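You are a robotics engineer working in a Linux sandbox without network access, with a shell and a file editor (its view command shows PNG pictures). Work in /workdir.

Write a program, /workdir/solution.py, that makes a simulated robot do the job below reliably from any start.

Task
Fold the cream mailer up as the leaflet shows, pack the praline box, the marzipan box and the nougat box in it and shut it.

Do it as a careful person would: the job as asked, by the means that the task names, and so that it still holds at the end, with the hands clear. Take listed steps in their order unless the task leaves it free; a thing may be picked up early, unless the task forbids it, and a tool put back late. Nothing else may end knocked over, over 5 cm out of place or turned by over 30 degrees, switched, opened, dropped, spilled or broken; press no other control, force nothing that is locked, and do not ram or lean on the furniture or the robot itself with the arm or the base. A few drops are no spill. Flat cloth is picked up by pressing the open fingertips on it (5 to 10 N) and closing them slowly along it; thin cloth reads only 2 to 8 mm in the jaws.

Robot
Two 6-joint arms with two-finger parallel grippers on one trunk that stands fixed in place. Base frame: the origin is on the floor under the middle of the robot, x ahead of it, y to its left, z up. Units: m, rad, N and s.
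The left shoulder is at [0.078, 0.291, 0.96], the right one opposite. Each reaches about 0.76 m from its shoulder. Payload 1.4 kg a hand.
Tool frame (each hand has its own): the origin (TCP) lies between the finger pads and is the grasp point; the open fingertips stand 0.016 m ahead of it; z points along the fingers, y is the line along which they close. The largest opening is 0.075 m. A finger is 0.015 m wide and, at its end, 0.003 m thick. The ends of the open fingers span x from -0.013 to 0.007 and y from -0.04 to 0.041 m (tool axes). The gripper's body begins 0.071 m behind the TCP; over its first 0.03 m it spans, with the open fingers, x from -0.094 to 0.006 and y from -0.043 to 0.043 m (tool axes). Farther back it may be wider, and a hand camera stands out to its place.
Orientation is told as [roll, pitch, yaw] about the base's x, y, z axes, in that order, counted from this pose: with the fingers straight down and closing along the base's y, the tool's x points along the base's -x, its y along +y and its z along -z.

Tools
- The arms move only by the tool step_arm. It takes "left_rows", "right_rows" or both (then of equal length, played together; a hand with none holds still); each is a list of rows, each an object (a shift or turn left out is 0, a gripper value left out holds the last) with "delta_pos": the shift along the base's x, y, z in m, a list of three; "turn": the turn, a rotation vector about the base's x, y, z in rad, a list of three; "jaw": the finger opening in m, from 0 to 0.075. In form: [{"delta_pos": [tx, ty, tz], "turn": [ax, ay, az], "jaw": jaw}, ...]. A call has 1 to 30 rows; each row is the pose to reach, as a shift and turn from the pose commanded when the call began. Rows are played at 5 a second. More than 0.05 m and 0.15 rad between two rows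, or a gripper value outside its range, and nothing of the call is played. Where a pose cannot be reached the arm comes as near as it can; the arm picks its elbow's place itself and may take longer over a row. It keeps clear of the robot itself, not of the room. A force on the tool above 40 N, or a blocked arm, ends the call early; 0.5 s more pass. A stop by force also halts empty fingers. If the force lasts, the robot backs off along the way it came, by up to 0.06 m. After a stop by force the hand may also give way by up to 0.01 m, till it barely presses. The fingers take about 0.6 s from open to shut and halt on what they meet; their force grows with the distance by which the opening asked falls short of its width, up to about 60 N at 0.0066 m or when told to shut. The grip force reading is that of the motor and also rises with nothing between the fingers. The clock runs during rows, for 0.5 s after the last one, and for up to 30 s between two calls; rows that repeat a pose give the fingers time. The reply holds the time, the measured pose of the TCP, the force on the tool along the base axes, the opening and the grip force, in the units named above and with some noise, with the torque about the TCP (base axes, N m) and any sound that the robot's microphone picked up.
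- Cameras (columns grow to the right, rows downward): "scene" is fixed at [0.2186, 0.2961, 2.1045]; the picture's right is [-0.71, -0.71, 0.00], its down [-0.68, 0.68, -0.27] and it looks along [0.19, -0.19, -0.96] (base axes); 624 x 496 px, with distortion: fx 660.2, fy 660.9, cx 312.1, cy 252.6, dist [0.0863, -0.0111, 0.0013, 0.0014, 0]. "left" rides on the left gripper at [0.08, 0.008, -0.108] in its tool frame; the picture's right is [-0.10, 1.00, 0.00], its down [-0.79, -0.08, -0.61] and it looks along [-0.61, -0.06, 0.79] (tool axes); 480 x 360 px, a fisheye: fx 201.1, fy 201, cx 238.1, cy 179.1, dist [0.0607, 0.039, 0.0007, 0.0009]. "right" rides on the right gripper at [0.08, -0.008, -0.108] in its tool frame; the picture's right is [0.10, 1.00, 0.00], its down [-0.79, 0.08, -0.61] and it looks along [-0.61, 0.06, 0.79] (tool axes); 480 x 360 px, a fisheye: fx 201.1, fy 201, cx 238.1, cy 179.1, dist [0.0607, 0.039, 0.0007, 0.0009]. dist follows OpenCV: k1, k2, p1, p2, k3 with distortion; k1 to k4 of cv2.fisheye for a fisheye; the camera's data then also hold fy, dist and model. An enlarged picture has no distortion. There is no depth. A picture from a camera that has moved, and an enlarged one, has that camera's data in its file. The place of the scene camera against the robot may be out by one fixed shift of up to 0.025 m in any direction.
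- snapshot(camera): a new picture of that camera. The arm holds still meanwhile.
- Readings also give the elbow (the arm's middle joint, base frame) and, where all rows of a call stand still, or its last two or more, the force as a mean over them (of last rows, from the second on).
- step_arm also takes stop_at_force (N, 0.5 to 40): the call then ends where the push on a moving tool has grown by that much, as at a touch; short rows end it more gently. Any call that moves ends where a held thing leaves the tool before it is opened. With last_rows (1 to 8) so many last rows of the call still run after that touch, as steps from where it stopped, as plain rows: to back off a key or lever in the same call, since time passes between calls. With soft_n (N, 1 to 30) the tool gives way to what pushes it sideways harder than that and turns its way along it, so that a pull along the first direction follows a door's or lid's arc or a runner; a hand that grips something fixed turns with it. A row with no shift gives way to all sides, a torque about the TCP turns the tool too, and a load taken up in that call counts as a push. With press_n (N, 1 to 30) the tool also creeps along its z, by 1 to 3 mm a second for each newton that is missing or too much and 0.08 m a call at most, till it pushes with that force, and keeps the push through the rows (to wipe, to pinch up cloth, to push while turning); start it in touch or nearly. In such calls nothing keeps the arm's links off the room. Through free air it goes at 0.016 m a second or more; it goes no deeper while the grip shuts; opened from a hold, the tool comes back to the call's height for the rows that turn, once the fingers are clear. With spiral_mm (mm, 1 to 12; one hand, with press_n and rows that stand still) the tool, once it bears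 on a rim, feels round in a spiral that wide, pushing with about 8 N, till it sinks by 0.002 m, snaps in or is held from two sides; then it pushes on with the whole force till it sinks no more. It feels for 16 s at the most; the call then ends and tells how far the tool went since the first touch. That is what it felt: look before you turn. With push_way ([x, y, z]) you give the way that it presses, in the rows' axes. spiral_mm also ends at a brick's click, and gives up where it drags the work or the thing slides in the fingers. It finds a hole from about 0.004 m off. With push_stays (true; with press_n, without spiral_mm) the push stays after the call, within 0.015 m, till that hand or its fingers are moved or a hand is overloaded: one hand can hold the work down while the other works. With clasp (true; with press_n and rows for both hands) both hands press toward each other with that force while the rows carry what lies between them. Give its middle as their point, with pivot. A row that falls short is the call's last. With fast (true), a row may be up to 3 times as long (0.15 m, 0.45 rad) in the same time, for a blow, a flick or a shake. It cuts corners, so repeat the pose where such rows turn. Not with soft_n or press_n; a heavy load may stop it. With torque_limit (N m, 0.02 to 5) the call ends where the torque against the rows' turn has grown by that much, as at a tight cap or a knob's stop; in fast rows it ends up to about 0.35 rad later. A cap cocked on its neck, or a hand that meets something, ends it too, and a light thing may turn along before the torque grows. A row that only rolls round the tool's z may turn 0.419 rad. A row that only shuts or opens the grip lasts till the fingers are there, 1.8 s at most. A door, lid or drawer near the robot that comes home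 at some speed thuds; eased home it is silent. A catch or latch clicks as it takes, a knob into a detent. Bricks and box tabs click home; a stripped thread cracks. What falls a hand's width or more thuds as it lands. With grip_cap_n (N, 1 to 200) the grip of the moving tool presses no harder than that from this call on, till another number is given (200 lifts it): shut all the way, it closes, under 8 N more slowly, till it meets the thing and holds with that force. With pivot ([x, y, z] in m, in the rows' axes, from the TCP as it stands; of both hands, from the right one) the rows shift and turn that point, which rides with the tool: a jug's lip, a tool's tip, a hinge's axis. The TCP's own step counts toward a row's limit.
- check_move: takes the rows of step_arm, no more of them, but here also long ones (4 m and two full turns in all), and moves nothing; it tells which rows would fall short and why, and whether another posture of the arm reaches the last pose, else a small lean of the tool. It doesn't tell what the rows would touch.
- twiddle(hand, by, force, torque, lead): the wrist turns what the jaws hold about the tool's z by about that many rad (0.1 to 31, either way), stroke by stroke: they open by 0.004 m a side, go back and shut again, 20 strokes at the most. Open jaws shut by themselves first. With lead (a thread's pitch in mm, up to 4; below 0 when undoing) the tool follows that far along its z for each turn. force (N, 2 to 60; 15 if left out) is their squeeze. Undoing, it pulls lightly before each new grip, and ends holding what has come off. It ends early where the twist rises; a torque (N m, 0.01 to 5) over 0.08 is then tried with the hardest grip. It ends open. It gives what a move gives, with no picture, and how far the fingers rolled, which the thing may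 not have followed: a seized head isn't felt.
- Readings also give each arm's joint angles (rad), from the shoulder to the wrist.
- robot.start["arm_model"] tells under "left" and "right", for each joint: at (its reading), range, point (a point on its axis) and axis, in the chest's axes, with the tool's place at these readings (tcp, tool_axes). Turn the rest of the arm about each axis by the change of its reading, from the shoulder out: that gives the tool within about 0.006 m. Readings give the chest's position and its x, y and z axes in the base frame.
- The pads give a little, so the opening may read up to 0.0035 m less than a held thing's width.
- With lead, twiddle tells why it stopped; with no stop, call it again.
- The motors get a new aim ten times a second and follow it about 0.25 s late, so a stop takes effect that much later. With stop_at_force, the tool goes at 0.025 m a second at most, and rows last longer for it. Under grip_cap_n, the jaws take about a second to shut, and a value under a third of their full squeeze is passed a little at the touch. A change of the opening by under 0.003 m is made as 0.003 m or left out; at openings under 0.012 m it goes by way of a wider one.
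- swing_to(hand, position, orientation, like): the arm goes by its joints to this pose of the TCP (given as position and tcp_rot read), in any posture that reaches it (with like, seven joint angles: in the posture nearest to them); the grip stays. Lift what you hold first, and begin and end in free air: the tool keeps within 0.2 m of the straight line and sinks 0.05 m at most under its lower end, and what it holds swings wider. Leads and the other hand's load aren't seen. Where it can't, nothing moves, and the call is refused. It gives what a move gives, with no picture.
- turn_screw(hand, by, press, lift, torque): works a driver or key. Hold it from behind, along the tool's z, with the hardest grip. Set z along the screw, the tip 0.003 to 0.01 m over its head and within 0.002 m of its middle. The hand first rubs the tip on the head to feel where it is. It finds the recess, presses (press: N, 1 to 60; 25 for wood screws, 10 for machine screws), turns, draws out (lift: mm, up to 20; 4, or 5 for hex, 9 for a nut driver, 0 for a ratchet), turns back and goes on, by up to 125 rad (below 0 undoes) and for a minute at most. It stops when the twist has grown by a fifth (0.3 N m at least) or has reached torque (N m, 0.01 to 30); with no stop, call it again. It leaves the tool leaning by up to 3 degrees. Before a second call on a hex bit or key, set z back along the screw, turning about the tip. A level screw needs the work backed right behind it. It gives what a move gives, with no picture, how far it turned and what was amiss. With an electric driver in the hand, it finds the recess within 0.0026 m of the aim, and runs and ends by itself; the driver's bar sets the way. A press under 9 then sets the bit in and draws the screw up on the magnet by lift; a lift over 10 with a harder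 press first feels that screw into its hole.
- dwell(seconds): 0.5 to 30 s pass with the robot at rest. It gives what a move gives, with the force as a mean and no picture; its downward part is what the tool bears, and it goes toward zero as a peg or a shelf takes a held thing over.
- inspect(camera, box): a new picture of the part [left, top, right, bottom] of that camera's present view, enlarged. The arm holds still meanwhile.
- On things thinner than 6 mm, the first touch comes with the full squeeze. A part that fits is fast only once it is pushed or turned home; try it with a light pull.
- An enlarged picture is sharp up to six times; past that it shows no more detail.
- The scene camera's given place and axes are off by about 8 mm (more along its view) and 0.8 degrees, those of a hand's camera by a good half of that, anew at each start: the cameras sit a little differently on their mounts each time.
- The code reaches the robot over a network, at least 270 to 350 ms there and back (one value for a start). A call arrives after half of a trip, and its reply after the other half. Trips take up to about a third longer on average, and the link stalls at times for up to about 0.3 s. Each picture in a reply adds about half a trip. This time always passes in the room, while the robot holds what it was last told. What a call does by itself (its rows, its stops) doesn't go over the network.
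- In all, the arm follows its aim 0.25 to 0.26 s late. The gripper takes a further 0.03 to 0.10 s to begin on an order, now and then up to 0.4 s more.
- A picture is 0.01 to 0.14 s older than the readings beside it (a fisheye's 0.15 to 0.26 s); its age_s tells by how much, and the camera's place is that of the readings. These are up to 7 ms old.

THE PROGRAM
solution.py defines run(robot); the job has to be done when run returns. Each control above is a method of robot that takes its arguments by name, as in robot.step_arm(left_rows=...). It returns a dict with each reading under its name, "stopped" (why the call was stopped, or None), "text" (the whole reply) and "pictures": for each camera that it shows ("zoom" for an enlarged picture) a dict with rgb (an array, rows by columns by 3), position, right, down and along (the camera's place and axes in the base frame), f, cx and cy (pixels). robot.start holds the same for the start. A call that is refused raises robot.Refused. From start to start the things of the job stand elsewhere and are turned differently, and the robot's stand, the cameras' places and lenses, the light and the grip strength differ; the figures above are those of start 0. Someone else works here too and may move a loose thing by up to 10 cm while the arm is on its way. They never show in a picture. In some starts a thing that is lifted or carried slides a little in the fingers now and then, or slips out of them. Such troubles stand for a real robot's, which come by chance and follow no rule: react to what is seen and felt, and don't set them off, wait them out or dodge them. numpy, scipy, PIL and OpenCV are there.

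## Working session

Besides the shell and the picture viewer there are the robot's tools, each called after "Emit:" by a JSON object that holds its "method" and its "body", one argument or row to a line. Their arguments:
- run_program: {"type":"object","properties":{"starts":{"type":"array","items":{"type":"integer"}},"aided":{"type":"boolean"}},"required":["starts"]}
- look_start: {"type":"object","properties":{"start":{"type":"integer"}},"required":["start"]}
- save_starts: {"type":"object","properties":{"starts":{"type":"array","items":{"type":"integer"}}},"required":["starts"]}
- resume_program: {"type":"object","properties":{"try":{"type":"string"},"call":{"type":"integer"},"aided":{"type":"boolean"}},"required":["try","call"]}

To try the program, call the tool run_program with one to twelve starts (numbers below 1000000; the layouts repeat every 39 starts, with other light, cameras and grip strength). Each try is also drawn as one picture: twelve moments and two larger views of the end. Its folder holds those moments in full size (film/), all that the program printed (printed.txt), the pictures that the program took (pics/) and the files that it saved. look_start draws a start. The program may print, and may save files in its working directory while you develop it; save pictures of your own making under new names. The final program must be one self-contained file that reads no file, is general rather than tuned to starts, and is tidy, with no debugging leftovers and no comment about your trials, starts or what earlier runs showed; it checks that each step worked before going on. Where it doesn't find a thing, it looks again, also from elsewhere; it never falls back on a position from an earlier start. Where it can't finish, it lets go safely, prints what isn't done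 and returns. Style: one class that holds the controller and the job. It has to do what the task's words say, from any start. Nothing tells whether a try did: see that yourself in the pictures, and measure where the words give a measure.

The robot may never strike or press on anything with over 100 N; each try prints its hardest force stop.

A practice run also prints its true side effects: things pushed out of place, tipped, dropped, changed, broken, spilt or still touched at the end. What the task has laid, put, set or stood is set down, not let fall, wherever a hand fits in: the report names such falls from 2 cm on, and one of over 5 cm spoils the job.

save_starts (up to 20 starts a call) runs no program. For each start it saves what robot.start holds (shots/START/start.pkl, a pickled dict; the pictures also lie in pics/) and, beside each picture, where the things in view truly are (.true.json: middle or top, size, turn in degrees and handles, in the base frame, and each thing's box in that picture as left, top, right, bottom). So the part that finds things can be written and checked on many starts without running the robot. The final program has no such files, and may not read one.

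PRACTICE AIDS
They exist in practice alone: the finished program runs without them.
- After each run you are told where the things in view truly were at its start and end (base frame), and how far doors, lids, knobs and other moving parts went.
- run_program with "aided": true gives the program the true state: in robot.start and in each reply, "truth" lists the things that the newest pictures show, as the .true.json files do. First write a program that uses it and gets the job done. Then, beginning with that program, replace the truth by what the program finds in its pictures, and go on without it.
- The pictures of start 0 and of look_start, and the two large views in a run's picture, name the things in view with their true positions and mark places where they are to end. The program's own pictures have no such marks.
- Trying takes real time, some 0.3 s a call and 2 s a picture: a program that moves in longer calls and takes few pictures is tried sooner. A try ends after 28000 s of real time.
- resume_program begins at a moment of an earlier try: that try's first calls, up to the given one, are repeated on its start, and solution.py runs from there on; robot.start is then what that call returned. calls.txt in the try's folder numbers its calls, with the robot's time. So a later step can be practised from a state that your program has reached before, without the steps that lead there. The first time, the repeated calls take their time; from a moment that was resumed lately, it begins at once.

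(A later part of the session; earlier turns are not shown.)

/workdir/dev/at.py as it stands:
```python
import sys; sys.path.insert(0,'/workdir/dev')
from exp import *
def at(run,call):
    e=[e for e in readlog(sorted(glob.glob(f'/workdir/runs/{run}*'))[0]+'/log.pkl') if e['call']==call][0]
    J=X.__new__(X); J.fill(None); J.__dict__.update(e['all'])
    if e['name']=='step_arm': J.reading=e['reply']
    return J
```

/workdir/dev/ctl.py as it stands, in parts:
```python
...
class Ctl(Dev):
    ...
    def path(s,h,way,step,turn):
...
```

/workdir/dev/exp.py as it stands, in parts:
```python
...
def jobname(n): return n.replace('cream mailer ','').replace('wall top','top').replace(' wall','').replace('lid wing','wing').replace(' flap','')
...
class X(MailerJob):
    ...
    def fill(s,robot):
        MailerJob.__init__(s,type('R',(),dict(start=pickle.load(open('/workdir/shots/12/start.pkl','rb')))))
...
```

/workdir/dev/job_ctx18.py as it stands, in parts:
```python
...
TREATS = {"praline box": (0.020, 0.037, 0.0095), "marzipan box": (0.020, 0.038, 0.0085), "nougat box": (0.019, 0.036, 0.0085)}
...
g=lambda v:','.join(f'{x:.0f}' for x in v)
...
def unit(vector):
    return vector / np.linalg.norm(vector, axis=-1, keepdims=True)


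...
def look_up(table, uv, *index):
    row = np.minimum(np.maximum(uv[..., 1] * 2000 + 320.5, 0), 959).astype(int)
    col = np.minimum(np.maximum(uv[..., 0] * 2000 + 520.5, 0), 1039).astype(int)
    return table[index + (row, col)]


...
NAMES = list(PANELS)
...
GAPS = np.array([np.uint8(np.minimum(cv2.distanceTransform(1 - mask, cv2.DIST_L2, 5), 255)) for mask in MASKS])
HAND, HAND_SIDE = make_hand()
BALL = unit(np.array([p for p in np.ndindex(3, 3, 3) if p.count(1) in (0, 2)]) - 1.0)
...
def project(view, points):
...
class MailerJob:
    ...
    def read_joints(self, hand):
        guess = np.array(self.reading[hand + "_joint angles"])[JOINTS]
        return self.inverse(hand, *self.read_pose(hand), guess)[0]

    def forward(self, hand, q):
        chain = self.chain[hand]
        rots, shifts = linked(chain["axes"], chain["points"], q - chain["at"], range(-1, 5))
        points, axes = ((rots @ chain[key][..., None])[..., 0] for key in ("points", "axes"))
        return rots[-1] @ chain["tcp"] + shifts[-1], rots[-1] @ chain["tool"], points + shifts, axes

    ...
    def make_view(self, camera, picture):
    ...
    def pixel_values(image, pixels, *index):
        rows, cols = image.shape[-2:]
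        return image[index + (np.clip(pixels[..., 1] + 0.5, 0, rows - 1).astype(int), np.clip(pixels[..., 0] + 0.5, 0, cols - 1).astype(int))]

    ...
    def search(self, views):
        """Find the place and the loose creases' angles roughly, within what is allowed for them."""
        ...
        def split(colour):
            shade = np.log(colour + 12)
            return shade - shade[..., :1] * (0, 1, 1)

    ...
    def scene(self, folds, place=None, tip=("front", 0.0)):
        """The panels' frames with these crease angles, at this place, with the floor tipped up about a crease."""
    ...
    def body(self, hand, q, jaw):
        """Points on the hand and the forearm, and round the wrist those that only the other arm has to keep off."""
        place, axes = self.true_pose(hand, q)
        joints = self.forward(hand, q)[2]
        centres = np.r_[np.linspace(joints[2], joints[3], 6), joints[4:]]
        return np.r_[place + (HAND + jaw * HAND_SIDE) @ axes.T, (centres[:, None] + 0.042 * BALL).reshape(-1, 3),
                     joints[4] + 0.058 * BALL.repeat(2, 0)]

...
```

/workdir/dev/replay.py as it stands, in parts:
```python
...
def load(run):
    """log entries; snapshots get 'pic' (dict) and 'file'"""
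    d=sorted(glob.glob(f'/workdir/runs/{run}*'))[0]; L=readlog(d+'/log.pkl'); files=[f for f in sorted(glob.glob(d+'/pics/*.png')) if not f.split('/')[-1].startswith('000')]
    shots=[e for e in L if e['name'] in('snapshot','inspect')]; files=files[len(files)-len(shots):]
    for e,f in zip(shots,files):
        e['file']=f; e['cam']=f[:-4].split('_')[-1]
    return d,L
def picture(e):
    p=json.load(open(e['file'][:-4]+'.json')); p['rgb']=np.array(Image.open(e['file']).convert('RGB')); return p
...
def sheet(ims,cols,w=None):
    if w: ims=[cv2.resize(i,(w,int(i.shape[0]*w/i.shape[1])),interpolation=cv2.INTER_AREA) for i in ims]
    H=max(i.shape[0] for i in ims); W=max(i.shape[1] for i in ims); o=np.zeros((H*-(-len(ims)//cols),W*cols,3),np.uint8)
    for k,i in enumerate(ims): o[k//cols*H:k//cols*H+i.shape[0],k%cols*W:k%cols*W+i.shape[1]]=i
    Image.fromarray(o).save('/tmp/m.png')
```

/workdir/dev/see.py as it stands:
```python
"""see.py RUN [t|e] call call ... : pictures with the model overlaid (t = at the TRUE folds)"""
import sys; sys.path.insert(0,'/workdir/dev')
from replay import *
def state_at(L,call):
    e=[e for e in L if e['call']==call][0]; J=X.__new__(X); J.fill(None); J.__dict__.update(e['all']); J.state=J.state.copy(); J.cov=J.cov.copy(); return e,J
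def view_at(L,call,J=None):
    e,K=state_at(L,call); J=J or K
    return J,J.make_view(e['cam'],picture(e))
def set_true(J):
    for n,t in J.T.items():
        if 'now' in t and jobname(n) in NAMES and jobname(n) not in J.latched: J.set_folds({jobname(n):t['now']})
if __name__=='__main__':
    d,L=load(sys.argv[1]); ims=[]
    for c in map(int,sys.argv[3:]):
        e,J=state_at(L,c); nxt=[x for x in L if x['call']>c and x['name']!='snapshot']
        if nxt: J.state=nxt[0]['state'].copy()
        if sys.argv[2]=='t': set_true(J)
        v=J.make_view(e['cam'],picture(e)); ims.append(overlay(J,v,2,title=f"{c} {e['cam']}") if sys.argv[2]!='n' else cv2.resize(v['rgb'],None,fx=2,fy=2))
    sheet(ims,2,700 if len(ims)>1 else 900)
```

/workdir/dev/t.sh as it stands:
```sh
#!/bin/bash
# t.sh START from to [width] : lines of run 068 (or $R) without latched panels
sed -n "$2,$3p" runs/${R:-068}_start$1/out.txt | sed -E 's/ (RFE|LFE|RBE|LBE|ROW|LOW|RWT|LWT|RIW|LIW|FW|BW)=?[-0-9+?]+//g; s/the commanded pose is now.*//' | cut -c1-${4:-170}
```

```bash
cd /workdir && sed -n 167,182p dev/job.py; sed -n 963,1119p dev/job.py; grep -h "leant\|forearm" runs/068_start*/out.txt | cut -c1-60,100-260 | head
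```

```text
def make_hand():
    """Points on the shut hand in its own axes, and the side to which each moves as the fingers open."""
    points = []
    for z in (16, 11, 5, -1, -8, -15, -23, -32, -42, -53):
        back = np.interp(z, (-54, -49, -40, -21, 16), (-96, -75, -57, -39, -7))
        thick = np.interp(z, (-64, -40, -11, 16), (24, 18.6, 6.6, 2))
        points += [(x, s * y, z, s) for x in np.linspace(back, 6.5, 3 + int(-back / 11)) for s in (1, -1) for y in (0, thick)]
    points += [(x, y, z, 0) for x in np.linspace(-96, 6, 8) for y in np.linspace(-46, 46, 7) for z in (-60, -72, -85)
               if z != -72 or abs(y) == 46 or x in (-96, 6)]
    points += [(-44 + 29 * cosd(a), 29 * sind(a), z, 0) for a in range(0, 360, 45) for z in range(-100, -170, -16)]
    points += [(x, 0, -125, 0) for x in range(-10, 70, 12)]
    points += [(85 + x, y, -115 + z, 0) for x, y, z in product((-18, 0, 18), (-22, 0, 22), (-18, 0, 18))]
    points = np.array(points)
    return points[:, :3] / 1000, np.outer(points[:, 3], (0, 0.5, 0))


    def scene(self, folds, place=None, tip=("front", 0.0)):
        """The panels' frames with these crease angles, at this place, with the floor tipped up about a crease."""
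        state = self.state.copy()
        state[PLACE] = state[PLACE] if place is None else place
        for name, angle in folds.items():
            state[FOLD][NAMES.index(name)] = np.radians(angle)
        (rots, shifts), k = self.frames(state), NAMES.index(tip[0])
        hinge, rot = rots[0] @ HINGES[k] + shifts[0], turn(-np.radians(tip[1]) * rots[0] @ AXES[k])
        return rot @ rots, hinge + (shifts - hinge) @ rot.T

    def body(self, hand, q, jaw):
        """Points on the hand and the forearm, and round the wrist those that only the other arm has to keep off."""
        place, axes = self.true_pose(hand, q)
        joints = self.forward(hand, q)[2]
        centres = np.r_[np.linspace(joints[2], joints[3], 6), joints[4:]]
        return np.r_[place + (HAND + jaw * HAND_SIDE) @ axes.T, (centres[:, None] + 0.042 * BALL).reshape(-1, 3),
                     joints[4] + 0.058 * BALL.repeat(2, 0)]

    def sent_body(self, hand, aim):
        """The arm's points as it is commanded at this aim. That is what the robot keeps the other arm off."""
        row = dict(aim, q=self.joints_at(hand, aim))
        return self.body(hand, row["q"] + self.give(hand, row), aim["jaw"])

    def obstacle(self, hand):
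        return cKDTree(self.body(hand, self.last[hand]["q"], self.last[hand]["jaw"]))

    def room(self, points, scene, touch, other, least=-np.inf):
        """The least spare distance in mm, up to a roomy one. touch tells, by panel, how much of the fingers may meet it."""
        (rots, shifts), reach = scene, FROM_TIP[:len(points)]
        spare = min(ROOMY, (points[reach >= touch.get("table", 0), 2].min() - TABLE) * 1000 - 4)
        if other is not None and spare >= least:
            spare = min(spare, other.query(points[::2], eps=0.1, distance_upper_bound=(22 + ROOMY) / 1000)[0].min() * 1000 - 22)
        if spare < least:
            return spare
        heights = points @ rots[:, :, 2].T - (shifts * rots[:, :, 2]).sum(1)
        near, panel = np.nonzero((np.abs(heights) < (5 + ROOMY) / 1000) & (reach[:, None] >= [touch.get(name, 0) for name in NAMES]))
        local = np.einsum("ni,nij->nj", points[near] - shifts[panel], rots[panel])
        spare = np.hypot(look_up(GAPS, local, panel) / 2, local[:, 2] * 1000).min(initial=spare + 5) - 5
        low, high = points.min(0) - 0.025, points.max(0) + 0.025
        for name, (centre, yaw, half) in self.blocks.items():
            extent = np.abs(frame := turn(UP * yaw)) @ half
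            if (centre + extent > low).all() and (centre - extent < high).all():
                beyond = np.abs(frame.T @ (points[reach >= touch.get(name, 0)] - centre).T) - half[:, None]
                spare = min(spare, beyond.max(0).min() * 1000 - (3 if name in TREATS else 8))
        return spare

    def slack(self, hand, q):
        """How far the joints are from their stops, on a scale like that of the room."""
        limits = self.chain[hand]["limits"]
        stops = np.minimum(q - limits[:, 0], limits[:, 1] - q) - (0.1, 0.1, 0.2, 0.08, 0.15, 0.08)
        return min(70 * stops.min(), self.own_room(hand, q))

    def own_room(self, hand, q):
        """The spare distance in mm between the hand and its own upper arm."""
        if q[2] < 2.1:
            return ROOMY
        place, axes, joints, _ = self.forward(hand, q)
        upper = np.r_[np.linspace(joints[0] - 0.05 * UP, joints[1], 5), np.linspace(joints[1], joints[2], 10)]
        return cKDTree(upper).query(place + HAND[::3] @ axes.T)[0].min() * 1000 - 54

    def rehearse(self, hand, aims, other=None, least=0.0):
        """The spare room at each aim, up to the first that cannot be taken, and the arm's points there."""
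        q, spares, bodies, least, before = self.chain[hand]["rest"], [], [], max(least, 0) - self.daring, None
        for aim in aims:
            place = aim["point"] - aim["axes"] @ aim["at"]
            glove = place + (HAND + aim["jaw"] * HAND_SIDE) @ aim["axes"].T
            if aim["axes"][2, 2] > 0.35 or self.room(glove, aim["scene"], aim.get("touch", {}), other, least) < least:
                break
            q, possible = self.joints_for(hand, place, aim["axes"], q)
            if not possible or self.slack(hand, q) < -self.daring:
                break
            points = self.body(hand, q, aim["jaw"])
            steps = [points]
            if aim["scene"] is before:
                steps += list(np.linspace(bodies[-1], points, 2 + int(np.abs(points - bodies[-1]).max() / 0.011))[1:-1])
            spare, before = min(self.room(step, aim["scene"], aim.get("touch", {}), other) for step in steps), aim["scene"]
            if spare < -self.daring:
                break
            spares.append(min(spare, self.slack(hand, q)))
            bodies.append(points)
        return spares, bodies

    def insist(self, plan, *given):
        """Make a plan that was found possible before, with a little less room to spare if need be."""
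        daring = self.daring
        try:
            return plan(*given)
        except Setback:
            self.daring = 4.0
            return plan(*given)
        finally:
            self.daring = daring

    def go_to(self, hand, aim):
        """Bring the hand to the aim through free air, by the shortest way that is clear."""
        def detours(axes):
            return [np.zeros(3), 0.06 * UP, -0.06 * axes[:, 2], 0.13 * UP, 0.08 * UP - 0.09 * axes[:, 2], np.array([0, -0.08 * SIGN[hand], 0.025])]

        place, axes = self.true_pose(hand, self.last[hand]["q"])
        scene, other, best = self.scene({}), self.obstacle(OTHER[hand]), (np.inf, [dict(aim, swing=True)])
        middle = (place + aim["point"]) / 2
        vias = [None] + [np.array([middle[0] + x, middle[1] - SIGN[hand] * y, TABLE + z]) for x, y, z in VIAS]
        for via, (rise, fall) in product(vias, sorted(product(detours(axes), detours(aim["axes"])), key=np.linalg.norm)):
            if best[0] < 3 or via is not None and np.linalg.norm([rise, fall]) > 0.1:
                continue
            way = [dict(point=place + axes @ TIP + rise)] * bool(rise.any())
            way += [] if via is None else [dict(point=via, axes=self.leant(hand, via), swing=True)]
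            way += [dict(aim, point=aim["point"] + fall, swing=True)] + [aim] * bool(fall.any())
            try:
                rows = self.plan(hand, way, 30)
            except Setback:
                continue
            joints, cost = np.concatenate([np.linspace(a["q"], b["q"], 3)[1:] for a, b in zip(rows, rows[1:])]), 0.01 * len(rows)
            for i, q in enumerate(joints):
                wanted = min(1.5 * i, 1.5 * (len(joints) - 1 - i), 9)
                room = self.room(self.body(hand, q, rows[1 + i // 2]["jaw"]), scene, aim.get("touch", {}) if wanted < 9 else {}, other)
                cost += max(0, wanted - min(room, self.own_room(hand, q)))
                if cost > best[0]:
                    break
            else:
                best = (cost, way)
        if best[0] > 40: print('  tight way', hand, round(best[0], 0))
        if best[0] > 150:
            raise Setback(f"the {hand} hand finds no free way")
        self.travel({hand: best[1]})

    def get_to(self, hand, aim):
        """Go to the aim if there is one; gives whether the hand has come there."""
        try:
            if aim:
                self.go_to(hand, aim)
        except Setback:
            return False
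        return bool(aim)

    def vantage(self, hand, target, far, ahead, aside, spin=0):
        """An aim from which the open hand looks at the target from so far off, back and outward by about these angles, or None."""
        across, scene = unit(np.cross(target - self.chain[hand]["points"][0], UP)), self.scene({})
        for lean, squint in sorted(product((0, 8, -8, 16, -16, 24, -24, 32, 40), (0, 12, 24, 34)), key=lambda way: np.hypot(way[0], way[1] / 2)):
            line, axes = (turn(across * np.radians(lean)) @ turn(np.radians([SIGN[hand] * angle, -ahead, 0]))
                          @ turn(UP * np.radians(SIGN[hand] * spin)) @ DOWNWARD for angle in (aside, max(aside - squint, 0)))
            aim = dict(point=target - far * line[:, 2], axes=axes, at=TIP, jaw=0.075, scene=scene)
            if aim["point"][2] > TABLE + 0.08 and sum(self.rehearse(hand, [aim], self.obstacle(OTHER[hand]))[0]) > 8:
                return aim
        return None

    def park(self, hand, first=0):
        """Stand off to the hand's own side, with the camera on the mailer."""
        rots, shifts = self.scene({})
        middle = ((rots[EDGE_PANEL] @ EDGE_POINT[..., None])[..., 0] + shifts[EDGE_PANEL]).mean(0)
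        for way in (PARKS * 2)[first:]:
            if self.get_to(hand, self.vantage(hand, middle, *way)):
                return
        raise Setback(f"the {hand} hand finds no place to look from")

    # ---- keeping track of things ----

#147 peak 75 504s r=112,-132,178 e=-1,-0,-3 r=0 F=3.8,-4.4,2ething, up to 4 N'] | 372,197,-94 tilt68 LBE=-15 BW=88 FW=68 L=-21 RLW=-3 RBE=-15
#100 peak 75 337s r=122,-82,172 e=7,31,12 r=8 F=4.5,-11.2,3.thing, up to 10 N'] | 371,189,-96 tilt53 FW=52 BW=71 LBE=-36? L=10 RBE=-36 RLW=4
```

```bash
cd /workdir && cat > /tmp/c.py <<'E'
import sys; sys.path.insert(0,'/workdir/dev')
from at import *
import re
for s in (0,5,7,9,12,15,19,24,28,33,37):
    t=open(f'/workdir/runs/068_start{s}/out.txt').read(); m=re.search(r'#(\d+) peak (\d+) \d+s r=.*tilt(\d+)',t); c=int(m[1])
    J=at(f'068_start{s}',c); T=J.T; tilt=T['cream mailer']['tilt']
    f={jobname(n):t_['now'] for n,t_ in T.items() if 'now' in t_ and jobname(n) in('front','back','lid','tuck','right wing')}
    hold=re.search(r'crease.*',t)[0].split('[',2)[2]
    q=J.read_joints('left'); P=J.body('left',q,0); o=[]
    for sc in (J.scene(f,tip=('front',tilt)),J.scene({'front':float(m[2])},tip=('front',float(m[2])))):
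        rots,shifts=sc; loc=(P-shifts[:,None])@rots; gaps=np.hypot(look_up(GAPS,loc,np.arange(len(NAMES))[:,None])/2,loc[...,2]*1000)[:,len(HAND):]
        k,i=np.unravel_index(gaps.argmin(),gaps.shape); o.append(f'{NAMES[k]} {gaps.min():.0f} pt{i//len(BALL)}')
    print(s,m[2],tilt,'FW',g(f.values()),list(f)[:3] and '',o,hold,'leant' in t, g(J.forward('left',q)[2][2]*1000),g(J.forward('left',q)[2][3]*1000),g(np.array(J.reading['left_elbow'])*1000))
E
python3 /tmp/c.py; ls runs/068_start37/film | head -20
```

```text
0 75 60 FW 60,98,-24,-5,0  ['left wing 12 pt9', 'left wing 3 pt6'] -65. -72.   4.] [-19.9 -49.6  84.5] False 210,335,1187 225,338,935 211,335,1187
5 75 63 FW 97,-25,63,-4,0  ['left wing 4 pt6', 'left wing 14 pt6'] -40. -82.   4.] [-37.3 -48.6  79. ] False 237,342,1168 213,337,917 237,342,1168
7 75 63 FW 63,98,-26,0,-3  ['left wing 3 pt6', 'left wing 14 pt6'] -40. -82.   4.] [-37.3 -48.6  79. ] False 238,337,1169 211,331,918 238,337,1169
9 68 53 FW 53,93,-19,-1,-4  ['left wing 24 pt9', 'left wing 13 pt8'] -65. -82.   4.] [-38.3 -33.3  86.2] False 201,355,1189 220,362,938 201,355,1189
12 75 63 FW 63,92,-21,-4,0  ['left wing 2 pt6', 'left wing 15 pt6'] -40. -82.   4.] [-37.3 -48.6  79. ] False 234,347,1170 211,341,918 234,347,1170
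15 75 65 FW 65,90,-20,0,-5  ['left wing 18 pt6', 'left wing 7 pt8'] -65. -82.   4.] [-19.9 -49.6  84.5] False 196,368,1188 213,376,937 196,368,1188
19 75 58 FW 57,100,-23,0,-6  ['left wing 23 pt9', 'left wing 16 pt8'] -65. -82.   4.] [-37.3 -48.6  79. ] False 230,361,1169 215,356,918 230,361,1170
24 75 60 FW 95,59,-19,0,-4  ['left wing 22 pt9', 'left wing 18 pt8'] -65. -72.   4.] [-37.3 -48.6  79. ] False 230,357,1170 212,351,919 230,358,1171
28 75 65 FW 93,-4,65,-24,0  ['left wing 0 pt6', 'left wing 11 pt6'] -40. -82.   4.] [-37.3 -48.6  79. ] False 236,346,1169 222,342,917 236,345,1169
33 75 68 FW 88,68,-21,-3,-1  ['left wing 4 pt6', 'left wing 12 pt6'] -40. -82.   4.] [-37.3 -48.6  79. ] True 234,346,1170 211,340,918 235,346,1169
37 75 53 FW 52,71,10,0,4  ['tuck 19 pt4', 'lid 6 pt6'] -65. -82.   4.] [ 19.9 -49.6  84.5] True 188,207,1185 215,187,935 188,207,1185
00_0s.png
01_42s.png
02_96s.png
03_154s.png
04_261s.png
05_461s.png
06_715s.png
07_1016s.png
08_1321s.png
09_1552s.png
10_2003s.png
11_2466s.png
```

```bash
cd /workdir && p(){ dev/t.sh $1 $2 $3 230 | sed -E 's/ r=[0-9]+ F/ F/; s/ (L|RLW|LLW|TF)=?[-0-9+?]+//g'; }; echo "## 0"; p 0 80 104; echo "## 5"; p 5 86 131;  echo "## 19"; p 19 84 98; echo "## 24"; p 24 102 112; echo "## 33"; p 33 114 118; echo "## 15";p 15 94 99
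```

```text
## 0
== #258 866s packing the praline box
nou 0.65/0.83 mar 0.98/0.81 pra 0.97/0.73 praline box (180, 27, 0, 0) 12
pra 0.81/0.42 #266 peak  886s r=351,63,16 e=0,-1,-3 F=-0.1,-0.4,1.6 w=39   | 404,110,-90
Setback in packing the praline box: stopped in row 9 (right hand): the held thing left the tool; 
#277 rl fit81 404,110,-90 e-9,-1,-0
== #277 906s packing the praline box
#280 r fit71 404,110,-90 e-10,-1,-0
   inside 65 442 -3,-1,-1
#282 r fit76 404,110,-90 e-10,-1,-0
   inside 66 442 -2,-1,-1
nou 0.72/0.83 mar 0.98/0.82 pra 0.98/0.88 praline box (180, 27, 0, 0) 12
pra 0.75/0.48 #292 peak  942s r=349,64,10 e=0,1,1 F=0.6,2.3,-5.6 w=40   | 404,110,-90
Setback in packing the praline box: stopped in row 7 (right hand): the held thing left the tool; 
#303 rl fit80 404,110,-90 e-9,-1,-0
== #303 961s packing the praline box
#306 r fit72 404,110,-90 e-10,-1,-0
   inside 66 442 -3,-2,-1
#308 r fit75 404,110,-90 e-10,-1,-0
   inside 66 442 -2,-1,-1
nou 0.73/0.82 mar 0.97/0.81 pra 0.97/0.84 praline box (180, 27, 0, 0) 12
pra 0.77/0.48 #318 peak  998s r=350,61,11 e=1,1,2 F=0.1,2.0,-4.7 w=39   | 404,110,-90
#321 r fit68 407,120,-85 e-11,-2,0
#325 peak  1015s r=-46,4,15 e=-0,0,-0 F=-0.0,0.4,0.3 w=39   | 407,120,-85
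#328 r fit70 407,120,-85 e-8,-3,-0
   inside 62 442 -51,-41,-29
## 5
== #285 936s packing the praline box
nou 0.82/0.75 mar 0.96/0.68 pra 0.91/0.75 praline box (180, 27, 0, 0) 15
pra 0.89/0.76 #294 peak  957s r=415,-34,18 e=0,0,-1 F=0.3,-1.0,3.6 w=39   | 396,101,-90
#298 r fit74 380,167,-81 e-1,3,0
Setback in packing the praline box: the mailer is not where it was.
#311 rl fit78 380,167,-81 e-0,6,0
== #311 1004s packing the praline box
#314 r fit83 380,167,-81 e-1,4,0
   inside 66 442 -5,-4,-4
#316 r fit82 380,167,-81 e-1,3,0
   inside 65 442 -5,-4,-4
nou 0.83/0.76 mar 0.97/0.71 pra 0.91/0.74 praline box (180, 27, 0, 0) 12
pra 0.85/0.76 #323 peak  1034s r=473,-90,19 e=1,0,-0 F=-0.3,-0.7,1.0 w=40   | 380,167,-81
#327 r fit76 375,195,-73 e-1,2,0
Setback in packing the praline box: the mailer is not where it was.
#340 rl fit71 375,195,-73 e-1,6,0
== #340 1084s packing the praline box
#343 r fit81 375,195,-73 e-2,4,1
   inside 66 442 -6,-5,-4
#345 r fit80 375,195,-73 e-1,4,0
   inside 64 442 -5,-5,-4
nou 0.84/0.76 mar 0.96/0.70 pra 0.92/0.75 praline box (180, 27, 0, 0) 15
pra 0.87/0.74 #353 peak  1117s r=483,-160,18 e=-1,1,-1 F=-0.1,-0.9,2.5 w=39   | 375,195,-73
#357 r fit70 375,195,-73 e-1,4,0
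#363 peak  1140s r=-44,2,15 e=2,-2,-1 F=-0.2,0.1,-0.2 w=39   | 375,195,-73
#366 r fit82 375,195,-73 e0,2,0
   inside 64 442 -46,-38,-27
#370 rl fit77 375,195,-73 e1,4,1
== #370 1155s packing the marzipan box
#372 l fit63 375,195,-73 e0,4,1
#380 lr fit77 376,88,-90 e4,5,0
nou 0.82/0.68 mar 0.96/0.82 marzipan box (180, 27, 0, 0) -12
mar 0.91/0.80 #390 peak  1203s r=329,-46,18 e=-2,0,-1 F=0.4,-2.0,6.2 w=39   | 376,88,-90
#394 r fit76 376,88,-90 e1,4,0
#398 peak  1223s r=46,5,16 e=0,0,0 F=0.1,0.3,-0.5 w=39   | 376,88,-90
#401 r fit80 376,88,-90 e3,3,0
   inside 63 442 -51,-49,-48
#405 rl fit79 376,88,-90 e4,4,0
== #405 1238s packing the nougat box
nou 0.83/0.75 nougat box (204, 27, 0, 0) 0
nou 0.90/0.77 #413 peak  1258s r=258,-80,18 e=0,-0,-1 F=0.6,-0.9,2.8 w=38   | 376,88,-90
#417 r fit76 376,88,-90 e1,4,0
#421 peak  1277s r=1,4,11 e=1,0,-1 F=-0.3,0.2,-0.1 w=37   | 377,90,-91
#424 r fit77 377,90,-91 e2,3,1
   inside 64 442 11,15,18
#428 rl fit79 377,90,-91 e3,5,1
## 19
== #260 850s packing the praline box
nou 0.77/0.73 mar 0.99/0.72 pra 0.69/0.52 praline box (180, 27, 0, 0) 12
pra 0.56/0.51 #271 peak  877s r=508,158,28 e=-7,9,10 F=1.8,3.1,-14.9 w=23   | 402,105,-90
Setback in packing the praline box: the praline box is not in the hand.
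#280 rl fit79 402,105,-90 e-5,4,0
== #280 896s packing the praline box
#283 r fit80 402,105,-90 e-6,4,0
   inside 65 442 -4,-2,-1
#285 r fit85 402,105,-90 e-5,4,0
   inside 67 442 -2,-1,-1
nou 0.76/0.74 mar 0.99/0.77 pra 0.84/0.51 Setback in packing the praline box: the hand cannot set the praline box down in the mailer.
#291 rl fit79 402,105,-90 e-5,4,0
== #291 923s packing the praline box
Setback in packing the praline box: the hands find no place where they can work on the mailer.
#295 rl fit80 402,105,-90 e-4,4,0
## 24
== #359 1203s packing the praline box
#361 l fit60 399,103,-91 e-1,4,1
#369 lr fit78 407,122,-91 e-2,7,1
nou 0.58/0.73 mar 0.99/0.81 pra 0.84/0.47 Setback in packing the praline box: the hand cannot set the praline box down in the mailer.
#376 rl fit77 407,122,-91 e-1,6,0
== #376 1240s packing the praline box
#378 l fit62 407,122,-91 e-1,4,0
#386 lr fit78 408,123,-91 e-2,7,1
#389 r fit77 408,123,-91 e-2,6,0
   inside 64 442 -2,-2,-1
#391 r fit85 408,123,-91 e-3,4,0
## 33
== #375 1197s packing the marzipan box
nou 0.91/0.80 mar 0.99/0.85 marzipan box (180, 27, 0, 0) -12
mar 0.85/0.61 #384 peak  1219s r=437,71,19 e=-0,1,-0 F=-0.1,-0.2,-0.0 w=39   | 393,125,-86
Setback in packing the marzipan box: stopped in row 6 (right hand): the held thing left the tool; 
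#395 rl fit78 393,125,-86 e-0,2,0
## 15
== #307 1058s packing the praline box
#309 l fit52 409,109,-90 e-13,-2,-0
#317 lr fit79 393,130,-90 e-13,1,-0
nou 0.58/0.81 mar 0.98/0.86 pra 0.96/0.69 praline box (0, 27, -8, 0) 12
pra 0.28/0.31 Setback in packing the praline box: the praline box is not where it was.
#327 rl fit79 393,130,-90 e-13,1,-1
```

```bash
cd /workdir && sed -n 816,933p dev/job.py; sed -n 1120,1194p dev/job.py
```

```text
    def top_view(self, view, height, pitch):
        """The picture as a map of the level plane at this height, where the map is seen, and its points."""
        xs, ys = np.arange(0.06, 0.86, pitch), np.arange(-0.56, 0.72, pitch)
        points = np.stack(np.broadcast_arrays(xs[None], ys[:, None], height), -1)
        pixels, rays = project(view, points), unit(points - view["place"])
        rows, cols = view["rgb"].shape[:2]
        seen = (rays @ view["axes"][:, 2] > 0.35) & (rays[..., 2] < -0.3) & (self.pixel_values(view["free"], pixels) > 0)
        seen &= (pixels > 1).all(-1) & (pixels < (cols - 2, rows - 2)).all(-1)
        return sample(view["smooth"], pixels), seen, points

    def tints(self, view):
        """By pixel, against the table's wood and on a log scale: how light it is in red, and its green and blue against its red."""
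        def split(colour):
            shade = np.log(colour + 12)
            return shade - shade[..., :1] * (0, 1, 1)

        colour, seen, points = self.top_view(view, TABLE, 0.008)
        wood = split(colour[seen & (points[..., 0] > self.table_edge) & (points[..., 1] > -0.4)])
        if len(wood) > 200:
            warm = np.percentile(wood[:, 2], 15)
            self.wood[view["hand"]] = np.median(wood[wood[:, 2] < warm + 0.3], 0)
        return np.float32(split(view["smooth"]) - self.wood[view["hand"]])

    def off_blank(self, points):
        """Which of these points on the table lie well clear of the flat blank."""
        return look_up(GAPS.min(0), self.local(points) / 1000) > 30

    def find_table_edge(self, views):
        """Where the table begins: ahead of that line the wood's grain runs across, and no joints of the floor show."""
        rough, count = 0, 0
        for view in views:
            colour, seen, points = self.top_view(view, TABLE, 0.004)
            shade = np.log(colour[..., 0] + 12)
            seen = cv2.erode(np.uint8(seen & self.off_blank(points) & (np.abs(points[..., 1] - 0.3) < 0.26)), np.ones((7, 3)))[2:]
            rough, count = rough + ((np.abs(shade[2:] - shade[:-2]) > 0.08) * seen).sum(0), count + seen.sum(0)
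        share, xs = rough / (count + 10.0), points[0, :, 0]
        steps = [np.minimum(share[k - 6:k], 0.3).mean() - share[k:k + 8].mean() if 0.12 < x < 0.4 else 0 for k, x in enumerate(xs)]
        return max(xs[np.argmax(steps)] * (max(steps) > 0.08), PLATFORM[0][0] + PLATFORM[2][0])

    def find_leaflet(self, view):
        """A block round the leaflet, whose foot is the near side of the largest pale patch beyond the blank, or None."""
        _, seen, points = self.top_view(view, TABLE, 0.004)
        tints = sample(self.tints(view), project(view, points))
        pale = seen & (tints[..., 2] > 0.4) & (tints[..., 0] > -0.3) & self.off_blank(points)
        pale &= (points[..., 0] > self.table_edge + 0.3) & (points[..., 1] > -0.2)
        _, labels, stats, _ = cv2.connectedComponentsWithStats(cv2.morphologyEx(np.uint8(pale), cv2.MORPH_OPEN, np.ones((3, 3))))
        areas = stats[1:, cv2.CC_STAT_AREA]
        if areas.max(initial=0) < 300:
            return None
        patch, feet = points[np.isin(labels, 1 + np.flatnonzero(areas >= areas.max() / 3))], []
        for yaw in np.radians(np.arange(-40, 41)):
            turned = patch @ turn(UP * yaw)
            feet.append((yaw, turned[turned[:, 0] < np.percentile(turned[:, 0], 0.5) + 0.012]))
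        yaw, foot = max(feet, key=lambda foot: len(foot[1]))
        low, high = foot.min(0), foot.max(0)
        return turn(UP * yaw) @ (low[0] + 0.1, (low[1] + high[1]) / 2, TABLE), yaw, np.array([0.1, (high[1] - low[1]) / 2 + 0.02, 0.3])

    def treat_evidence(self, view, name):
        """By pixel, how much its colour is that of this treat's box."""
        def above(value, limit, width):
            return np.clip((value - limit) / width + 0.5, 0, 1)

        light, green, blue = np.moveaxis(self.tints(view), -1, 0)
        weight = np.float32(view["free"]) * (blue < 0.3) + 1e-3
        light = light - cv2.blur(light * weight, (91, 91)) / cv2.blur(weight, (91, 91))
        if name == "nougat box":
            return above(green, 0.2, 0.2) * above(green - 0.7 * blue, -0.04, 0.16)
        if name == "marzipan box":
            return above(-green, 0.08, 0.12) * above(-blue, 0.25, 0.3) * above(light, -0.15, 0.2)
        lettering = cv2.getStructuringElement(cv2.MORPH_ELLIPSE, (13, 13))
        light, green = (cv2.morphologyEx(part, cv2.MORPH_OPEN, lettering) for part in (light, green))
        return above(-green, 0.09, 0.12) * above(-light, 0.08, 0.2)

    def search_treat(self, view, name, height):
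        """Best match of a treat box's top at this height with the patches of its colour: score, place and turn."""
        pitch, half = 0.004, TREATS[name]
        _, seen, points = self.top_view(view, height, pitch)
        evidence = np.float32(sample(self.treat_evidence(view, name), project(view, points)))
        evidence = np.where(seen, evidence, np.float32(0.3))
        offsets, best = np.stack(np.meshgrid(*[np.arange(-16, 17) * pitch] * 2), -1), (0.0, points[0, 0], 0.0)
        known = [self.blocks[other][0] for other in (name, *TREATS) if other in self.blocks]
        likely = np.interp(np.linalg.norm(points - known[0], axis=2), (0.15, 0.3), (1, 0.7)) if known else 1
        likely *= (points[..., 0] > self.table_edge) & (points[..., 1] > -0.5) & (unit(points - view["place"])[..., 2] < -0.55)
        for yaw in np.radians(np.arange(0, 180, 10)):
            spots = offsets @ turn(UP * yaw)[:2, :2]
            beyond = np.abs(spots) - half[:2]
            shapes = [(beyond < 0).all(-1)] + [(beyond[..., k] > 0.009) & (beyond[..., k] < 0.022) & (beyond[..., 1 - k] < 0) & (s * spots[..., k] > 0)
                                               for k in (0, 1) for s in (1, -1)]
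            inside, *sides = (cv2.filter2D(evidence, -1, np.float32(shape / shape.sum())) for shape in shapes)
            score = (inside - np.max(sides, 0)) * likely
            row, col = np.unravel_index(score.argmax(), score.shape)
            if score[row, col] > best[0]:
                best = (float(score[row, col]), points[row, col], yaw)
        return best

    def fit_treat(self, views, name, centre, yaw):
        """Refine a treat box's place and turn by its outline; gives them, and how clear the outline is."""
        corners = np.array(list(product((-1, 1), repeat=3))) * TREATS[name]
        maps = [cv2.morphologyEx(np.float32(self.treat_evidence(view, name)), cv2.MORPH_CLOSE, np.ones((3, 3))) for view in views]
        for step, band in ((0.004, 4), (0.002, 2.5), (0.001, 1.5), (0.0005, 1.5)):
            moves, total, count = np.array(list(product(range(-3, 4), repeat=3))) * (step, step, 20 * step), 0, 0
            for view, evidence in zip(views, maps):
                solid = corners @ turn(UP * yaw).T
                hull = solid[cv2.convexHull(np.float32(project(view, centre + solid)), returnPoints=False)[:, 0]]
                points = np.concatenate([np.linspace(a, b, 2 + int(np.linalg.norm(b - a) / 0.004))[1:-1] for a, b in zip(hull, np.roll(hull, -1, 0))])
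                seen = project(view, centre + points)
                along = np.concatenate([np.diff(seen, axis=0), seen[:1] - seen[-1:]])
                normal = unit(along[:, ::-1] * (1, -1))
                normal *= np.sign(((seen - seen.mean(0)) * normal).sum(1))[:, None]
                shown = self.pixel_values(view["free"], seen) > 0
                spun = (points[:, 0] + 1j * points[:, 1]) * np.exp(1j * moves[:, 2:]) + moves[:, :2] @ [[1], [1j]]
                pixels = project(view, centre + np.stack(np.broadcast_arrays(spun.real, spun.imag, points[:, 2]), -1))
                inside, outside = (sum(sample(evidence, pixels + s * part * band * normal) for part in (0.5, 1.2)) / 2 for s in (-1, 1))
                total, count = total + (inside - outside) @ shown, count + max(shown.sum(), 0.4 * len(shown))
            best = np.argmax(total)
            centre, yaw = centre + np.r_[moves[best, :2], 0], yaw + moves[best, 2]
        return total[best] / count, centre, yaw

    def survey(self):
        """Find the blank, learn each arm's errors from pictures of it, and find what stands round it."""
        for hand in HANDS:
            self.anchor(hand)
        self.travel({hand: [self.lookout(0.3, -0.4 * SIGN[hand], 0)] for hand in HANDS})
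        for hand in HANDS:
            self.calibrate(hand)
        self.take_bearings(self.snap("left"))
        views = []
        for spot in ((0.31, 0.3, -4), (0.4, 0.17, 35)):
            self.travel({"left": [self.lookout(*spot)]})
            views.append(self.snap("left"))
        self.table_edge = self.find_table_edge(views)
        leaflet = self.find_leaflet(views[-1])
        if leaflet:
            self.blocks["leaflet"] = leaflet
        self.park("left")
        for name in TREATS:
            if name not in self.blocks:
                self.find_treat(name)
        frame = turn(UP * self.blocks["marzipan box"][1])
        spots = np.array([self.blocks[name][0] for name in TREATS]) @ frame
        self.blocks["board"] = (frame @ np.r_[(spots.min(0) + spots.max(0))[:2] / 2, TABLE + BOARD / 2], self.blocks["marzipan box"][1],
                                np.r_[np.ptp(spots, axis=0)[:2] / 2 + (0.043, 0.07), BOARD / 2])

    @staticmethod
    def lookout(x, y, lean):
        return dict(point=np.array([x, y, TABLE + 0.25]), axes=turn(np.radians([0, -lean, 0])) @ DOWNWARD, jaw=0.075, swing=True)

    def overview(self):
        """Roughly where the flat blank lies, by the scene camera or else by the left hand's."""
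        found = []
        for spot in [None] + LOOKOUTS:
            if spot:
                self.travel({"left": [self.lookout(*spot)], "right": [self.lookout(0.3, -0.4, 0)]})
            found += [self.search_blank(self.snap(camera)) for camera in (("scene", "left") if spot else ("scene",))]
            score, place = max(found, key=lambda result: result[0])
            print('blank', round(score, 2), g(place * [1000, 1000, 57.3]), end=' ')
            if score > 0.3 - 0.03 * len(found):
                return place
        raise Setback("the mailer is nowhere to be seen")

    def calibrate(self, hand):
        """Picture the flat blank from several postures of the arm, until it has lain still meanwhile and the pictures fit."""
        for _ in range(4):
            self.state[PLACE] = before = self.overview()
            views = []
            for way in SURVEY_WAYS:
                if self.get_to(hand, self.vantage(hand, self.world(np.array([0, 50, 0])) - (0.02, 0.04 * SIGN[hand], 0), *way)):
                    views.append(self.snap(hand))
            self.park(hand)
            views.insert(0, self.snap(hand))
            if self.apart(before, self.overview()) < 0.02:
                print(hand, len(views), 'seat', round(self.seat_camera(hand, views), 2), end=' ')
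                self.loosen(50, 20)
                for _ in range(2):
                    views = [view for view in views if not self.take_bearings(view)]
                print()
                if len(views) < 3:
                    return
        raise Setback(f"the {hand} hand's pictures do not fit the blank")

    def take_bearings(self, view):
        """Refine the estimate on a picture of the flat blank, however far off the arm's errors still put it."""
        view["place"], view["axes"] = self.camera_pose(view, self.state)
        (score, place), before, start = self.search_blank(view, self.state[PLACE]), (self.state.copy(), self.cov.copy()), self.state.copy()
        if score > 0.1:
            start[PLACE] = place
        fit = self.track([view], (16, 10, 6, 4, 2.5, 2), start)
        print(f'{score:.2f}/{fit:.2f}', end=' ')
        if fit < 0.5:
            self.state, self.cov = before
        return fit >= 0.5

    @staticmethod
```

```bash
cd /workdir && sed -n 1454,1587p dev/job.py; sed -n 1639,1643p dev/job.py
```

```text
    def leeway(self, places):
        """For each place of the mailer, how far it keeps from the things round it, in mm."""
        card = self.edge_points(*self.scene({}, np.zeros(3)), UP, slice(None, None, 4))[0]
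        points = (card[:, 0] + 1j * card[:, 1]) * np.exp(1j * places[:, 2:]) + places[:, :2] @ [[1], [1j]]
        spare = (np.minimum(points.real.mean(1) - 0.02, places[:, 0] + 0.03) - self.table_edge) * 1000
        for centre, yaw, half in self.blocks.values():
            near = (points - centre[:2] @ [1, 1j]) * np.exp(-1j * yaw)
            beside = np.maximum(np.abs(near.real) - half[0], np.abs(near.imag) - half[1])
            spare = np.minimum(spare, np.maximum(beside, card[:, 2] - centre[2] - half[2]).min(1) * 1000)
        return spare

    def suppose(self, places, plan):
        """The first of these places at which the plan can be made, and that plan."""
        state, last = self.state.copy(), dict(self.last)
        for place in places:
            self.state[PLACE] = place
            try:
                return place, plan()
            except Setback:
                continue
            finally:
                self.state, self.last = state.copy(), dict(last)
        raise Setback("the hands find no place where they can work on the mailer")

    def places_near(self, x, y, yaw, inset=0.07):
        """Free places for the standing mailer, so far in from the table's edge; the nearest to this one first."""
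        steps = np.array(list(product((0, -0.025, 0.025, -0.05), (0, 0.04, -0.04, 0.08, 0.12, 0.16, 0.2), (0, -10, 10, -20))))
        steps = steps[np.argsort(np.linalg.norm(steps / (0.025, 0.05, 9), axis=1), kind="stable")]
        places = (steps + (x, y, yaw)) * (1, 1, np.pi / 180)
        return places[(self.leeway(places) > 15) & (places[:, 0] > self.table_edge + inset)][:14]

    def flat_places(self):
        """Free places at which the right hand reaches the wing and can lead it over; the best first."""
        wanted = np.clip(self.table_edge + 0.07, 0.335, 0.365)
        places = np.array([(x, y, np.radians(-107 - (x - 0.325) * 200)) for x in np.arange(0.315, 0.38, 0.01) for y in np.arange(0.16, 0.33, 0.02)])
        cost = np.hypot(2 * (places[:, 0] - wanted), places[:, 1] - 0.2) + 0.01 * np.maximum(25 - self.leeway(places), 0)
        return places[np.argsort(cost)[:8]]

    def arrange(self, plan, places, within=np.inf):
        """Make the plan. If it cannot be made here, or not so near to one of the places, bring the mailer to the first that allows it."""
        goal = None
        for moves in range(10):
            here, others = self.state[PLACE].copy(), list(places())
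            stay = moves > 4 or min((self.apart(here, place) for place in others), default=0) < within
            if stay and goal is not None and self.apart(here, goal) < 0.02:
                with suppress(Setback):
                    return self.insist(self.suppose, [here], plan)[1]
                others = [place for place in others if self.apart(here, place) > 0.015]
            goal, made = self.suppose([here] + others if stay else others + [here], plan)
            if goal is here:
                return made
            self.bring(goal)
            self.look()
        raise Setback("the mailer does not come to where the hands can work on it")

    def bring(self, goal):
        """Take the mailer toward this place: by a wall or wing if one can be pinched, else by pressing on it."""
        scenes = [self.scene({}, place) for place in self.route(goal)[::-4]]
        ways = list(product(["front"] * (self.fold("front") > 50) + [side + " wing" for side in HANDS if self.fold("back") > 20], HANDS))
        for name, hand in ways:
            try:
                grasp = self.plan_grip(hand, name, self.scene({}), scenes, [])
            except Setback:
                continue
            self.pinch(hand, name, grasp)
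            self.tow(hand, goal)
            return self.release(hand)
        self.slide(self.route(goal))

    def route(self, goal):
        """Places in small steps from the blank's present one to the goal, round what is in the way."""
        start, best = self.state[PLACE].copy(), (np.inf, None)
        start[2] = goal[2] + wrapped(start[2] - goal[2])
        parts = np.linspace(0, 1, 13)[1:, None]
        for *shift, share in [(0, 0, 0.5)] + list(product(np.arange(-0.12, 0.121, 0.04), np.arange(-0.08, 0.161, 0.04), (0, 0.25, 0.5, 0.75, 1))):
            via = np.r_[(start[:2] + goal[:2]) / 2 + shift, start[2] + share * (goal[2] - start[2])]
            places = np.r_[[start], start + parts * (via - start), via + parts * (goal - via)]
            length = np.cumsum(np.r_[0, np.linalg.norm(np.diff(places, axis=0) * (1, 1, 0.15), axis=1)])
            if length[-1] < best[0]:
                spare = self.leeway(places)
                cost = length[-1] + 0.02 * np.maximum(min(25, spare[0], spare[-1]) - 3 - spare, 0).max()
                steps = np.linspace(0, length[-1], 2 + int(length[-1] / 0.012))
                if cost < best[0]:
                    best = (cost, np.array([np.interp(steps, length, column) for column in places.T]).T)
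        return best[1]

    def plan_slide(self, places):
        """Tracks for both hands' fingertips on the flat card, along as many of the places as they can follow."""
        spots = np.stack(np.meshgrid(np.arange(-0.2, 0.21, 0.02), np.arange(-0.1, 0.27, 0.02)), -1).reshape(-1, 2)
        raised = CARRIES[np.abs(self.state[FOLD]) > 0.15].any(0)
        flat = BLANK * (GAPS[raised].min(0, initial=255) > 60)
        spots = spots[covered(flat, spots[:, None] + 0.016 * BALL[:, :2]).all(1)] @ [1, 1j]
        turns, middles = np.exp(1j * places[:, 2:]), places[:, :2] @ [[1], [1j]]
        tracks = spots * turns + middles
        travel = np.abs(tracks - tracks[0])
        tracks += (SLIP + 0.01 / (travel + 0.015)) * (tracks - tracks[0])
        under = (tracks - middles) / turns
        doubt = 0.01 + 0.15 * travel[..., None, None]
        astray = ~covered(flat, np.stack([under.real, under.imag], -1)[:, :, None] + doubt * BALL[:, :2]).all(-1)
        strain = {}
        for hand in HANDS:
            far = np.abs(tracks - self.chain[hand]["points"][0][:2] @ [1, 1j])
            strain[hand] = np.max([(far - 0.44) / 0.16, (0.32 - far) / 0.08, astray * 2.0,
                                   (max(0.28, self.table_edge + 0.02) + 0.03 - tracks.real) / 0.03], 0)
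        apart = tracks[:, :, None] - tracks[:, None]
        worst = np.maximum(np.maximum(strain["left"][:, :, None], strain["right"][:, None]),
                           np.maximum((0.27 - np.abs(apart)) / 0.08, (0.22 - apart.imag) / 0.1))
        worst, scene = np.maximum.accumulate(worst), self.scene({})
        for count in range(np.sum(worst.min((1, 2)) < 1), 1, -1):
            for pair in np.argsort(worst[count - 1], axis=None)[:min(8, np.sum(worst[count - 1] < 1))]:
                ways = {hand: [dict(point=point, axes=self.leant(hand, point), at=TIP, jaw=0.0, scene=scene, touch=dict.fromkeys(NAMES + ["table"], 30))
                               for track in tracks[:count, pick] for point in [np.array([track.real, track.imag, TABLE + 0.004])]]
                        for hand, pick in zip(HANDS, np.unravel_index(pair, worst.shape[1:]))}
                arms = [[self.bodies(hand, [ways[hand][k]]) for hand in HANDS] for k in (0, count // 2, -1)]
                if all(left and right and cKDTree(left[1][0]).query(right[1][0])[0].min() > 0.045 for left, right in arms):
                    return ways
        raise Setback("the hands cannot both reach the blank")

    def slide(self, places, force=8.0):
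        """Press the blank with both hands and draw it along."""
        ways = self.plan_slide(places)
        for hand in sorted(HANDS, key=lambda hand: -self.obstacle(OTHER[hand]).query(ways[hand][0]["point"] + 0.1 * UP)[0]):
            self.go_to(hand, dict(ways[hand][0], point=ways[hand][0]["point"] + 0.04 * UP))
        self.move({hand: self.landing(dict(way[0], load=np.r_[-force * UP, 0, 0, 0])) for hand, way in ways.items()}, 15)
        for way in ways.values():
            for aim, step in zip(way, np.gradient([aim["point"] for aim in way], axis=0)):
                aim["load"] = np.r_[force * (0.4 * unit(step + 1e-9) - UP), 0, 0, 0]
        self.move({hand: way + [dict(way[-1], rows=2), dict(way[-1], load=np.r_[-force * UP, 0, 0, 0], rows=2)]
                   for hand, way in ways.items()})
        self.let_go(*HANDS)
        goal = places[len(ways["left"]) - 1]
        self.loosen(500 * self.apart(places[0], goal) ** 0.5 / 12, 5)
        self.state[PLACE] = goal

    def bodies(self, hand, aims, other=None):
        """The least spare room along these aims and the arm's points, or None where one cannot be taken."""
        spares, bodies = self.rehearse(hand, aims, other)
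        return (min(spares), bodies) if len(spares) == len(aims) else None
```

```bash
cd /workdir && cat > dev/tdata.py <<'E'
"""dataset of right-hand pictures that show loose treats -> /tmp/tdata.pkl"""
import sys; sys.path.insert(0,'/workdir/dev')
from see import *
D=[]
for run in sys.argv[1:]:
  for d in sorted(glob.glob(f'/workdir/runs/{run}_start*')):
    if not glob.glob(d+'/log.pkl'): continue
    d,L=load(d.split('/')[-1]+''); n=0
    for i,e in enumerate(L):
        if e['name']!='snapshot' or e.get('cam')!='right' or 'all' not in e or e['tag'] and not e['tag'].startswith('packing'): continue
        a=e['all']
        if not e['tag'] and a.get('table_edge',0)<0.156 and 'leaflet' not in a['blocks']: continue
        T={k:v for k,v in e['T'].items() if k in TREATS and v['centre'][2]>0.7355 and v['centre'][2]<0.742 and k!=a.get('carried')}
        J=X.__new__(X); J.fill(None); J.__dict__.update(a); v=J.make_view('right',picture(e))
        ok={}
        for k,t in T.items():
            P=np.array(t['centre']); px=project(v,P); r=unit(P-v['place'])
            if r@v['axes'][:,2]>0.6 and r[2]<-0.6 and 20<px[0]<460 and 20<px[1]<340 and J.pixel_values(v['free'],px)>0: ok[k]=t
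        if ok and not a.get('carried'):
            keep={k:a[k] for k in('state','lens','wood','table_edge','blocks','packed','latched') if k in a}
            D.append(dict(run=d.split('/')[-1],call=e['call'],tag=e['tag'],T=ok,all=e['T'],view={k:x for k,x in v.items() if k!='smooth'},J=keep)); n+=1
    print(d.split('/')[-1],n,end='; ')
pickle.dump(D,open('/tmp/tdata.pkl','wb'))
E
sed -i "s#sorted(glob.glob(f'/workdir/runs/{run}\*'))\[0\]#(glob.glob(f'/workdir/runs/{run}') or sorted(glob.glob(f'/workdir/runs/{run}*')))[0]#" dev/at.py dev/replay.py; time python3 dev/tdata.py 058 063 064 068; cat > /tmp/c.py <<'E'
import sys; sys.path.insert(0,'/workdir/dev')
from see import *
D=pickle.load(open('/tmp/tdata.pkl','rb')); ims=[]
def pick(run,k): return [x for x in D if x['run']==run][k]
print([(x['run'][4:],x['call']) for x in D if x['run'] in('068_start15','068_start19','068_start28')][:40])
for run,k in (('068_start3',0),('068_start15',2),('068_start19',2),('068_start28',2),('068_start24',0),('068_start7',0)):
    x=pick(run,k); im=cv2.resize(x['view']['rgb'][:270,60:420],None,fx=1.5,fy=1.5,interpolation=cv2.INTER_CUBIC); cv2.putText(im,f"{run} {x['call']}",(4,14),0,.5,(255,255,0),1,cv2.LINE_AA); ims.append(im)
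sheet(ims,3,480)
E
python3 /tmp/c.py
```

```text
058_start0 3; 058_start12 4; 058_start19 9; 063_start0 3; 063_start12 4; 063_start23 10; 063_start28 5; 063_start5 12; 063_start7 5; 064_start0 17; 064_start12 7; 064_start28 12; 064_start5 4; 068_start0 21; 068_start12 7; 068_start15 25; 068_start19 10; 068_start24 18; 068_start28 17; 068_start3 15; 068_start33 13; 068_start37 1; 068_start5 15; 068_start7 11; 068_start9 3; [('start15', 21), ('start15', 29), ('start15', 33), ('start15', 43), ('start15', 52), ('start15', 56), ('start15', 317), ('start15', 320), ('start15', 322), ('start15', 326), ('start15', 330), ('start15', 332), ('start15', 334), ('start15', 336), ('start15', 340), ('start15', 344), ('start15', 346), ('start15', 348), ('start15', 350), ('start15', 354), ('start15', 358), ('start15', 360), ('start15', 362), ('start15', 364), ('start15', 368), ('start19', 20), ('start19', 22), ('start19', 28), ('start19', 30), ('start19', 39), ('start19', 43), ('start19', 263), ('start19', 265), ('start19', 287), ('start19', 298), ('start28', 23), ('start28', 42), ('start28', 44), ('start28', 46), ('start28', 50)]
real	0m12.913s
user	0m8.470s
sys	0m2.513s
```

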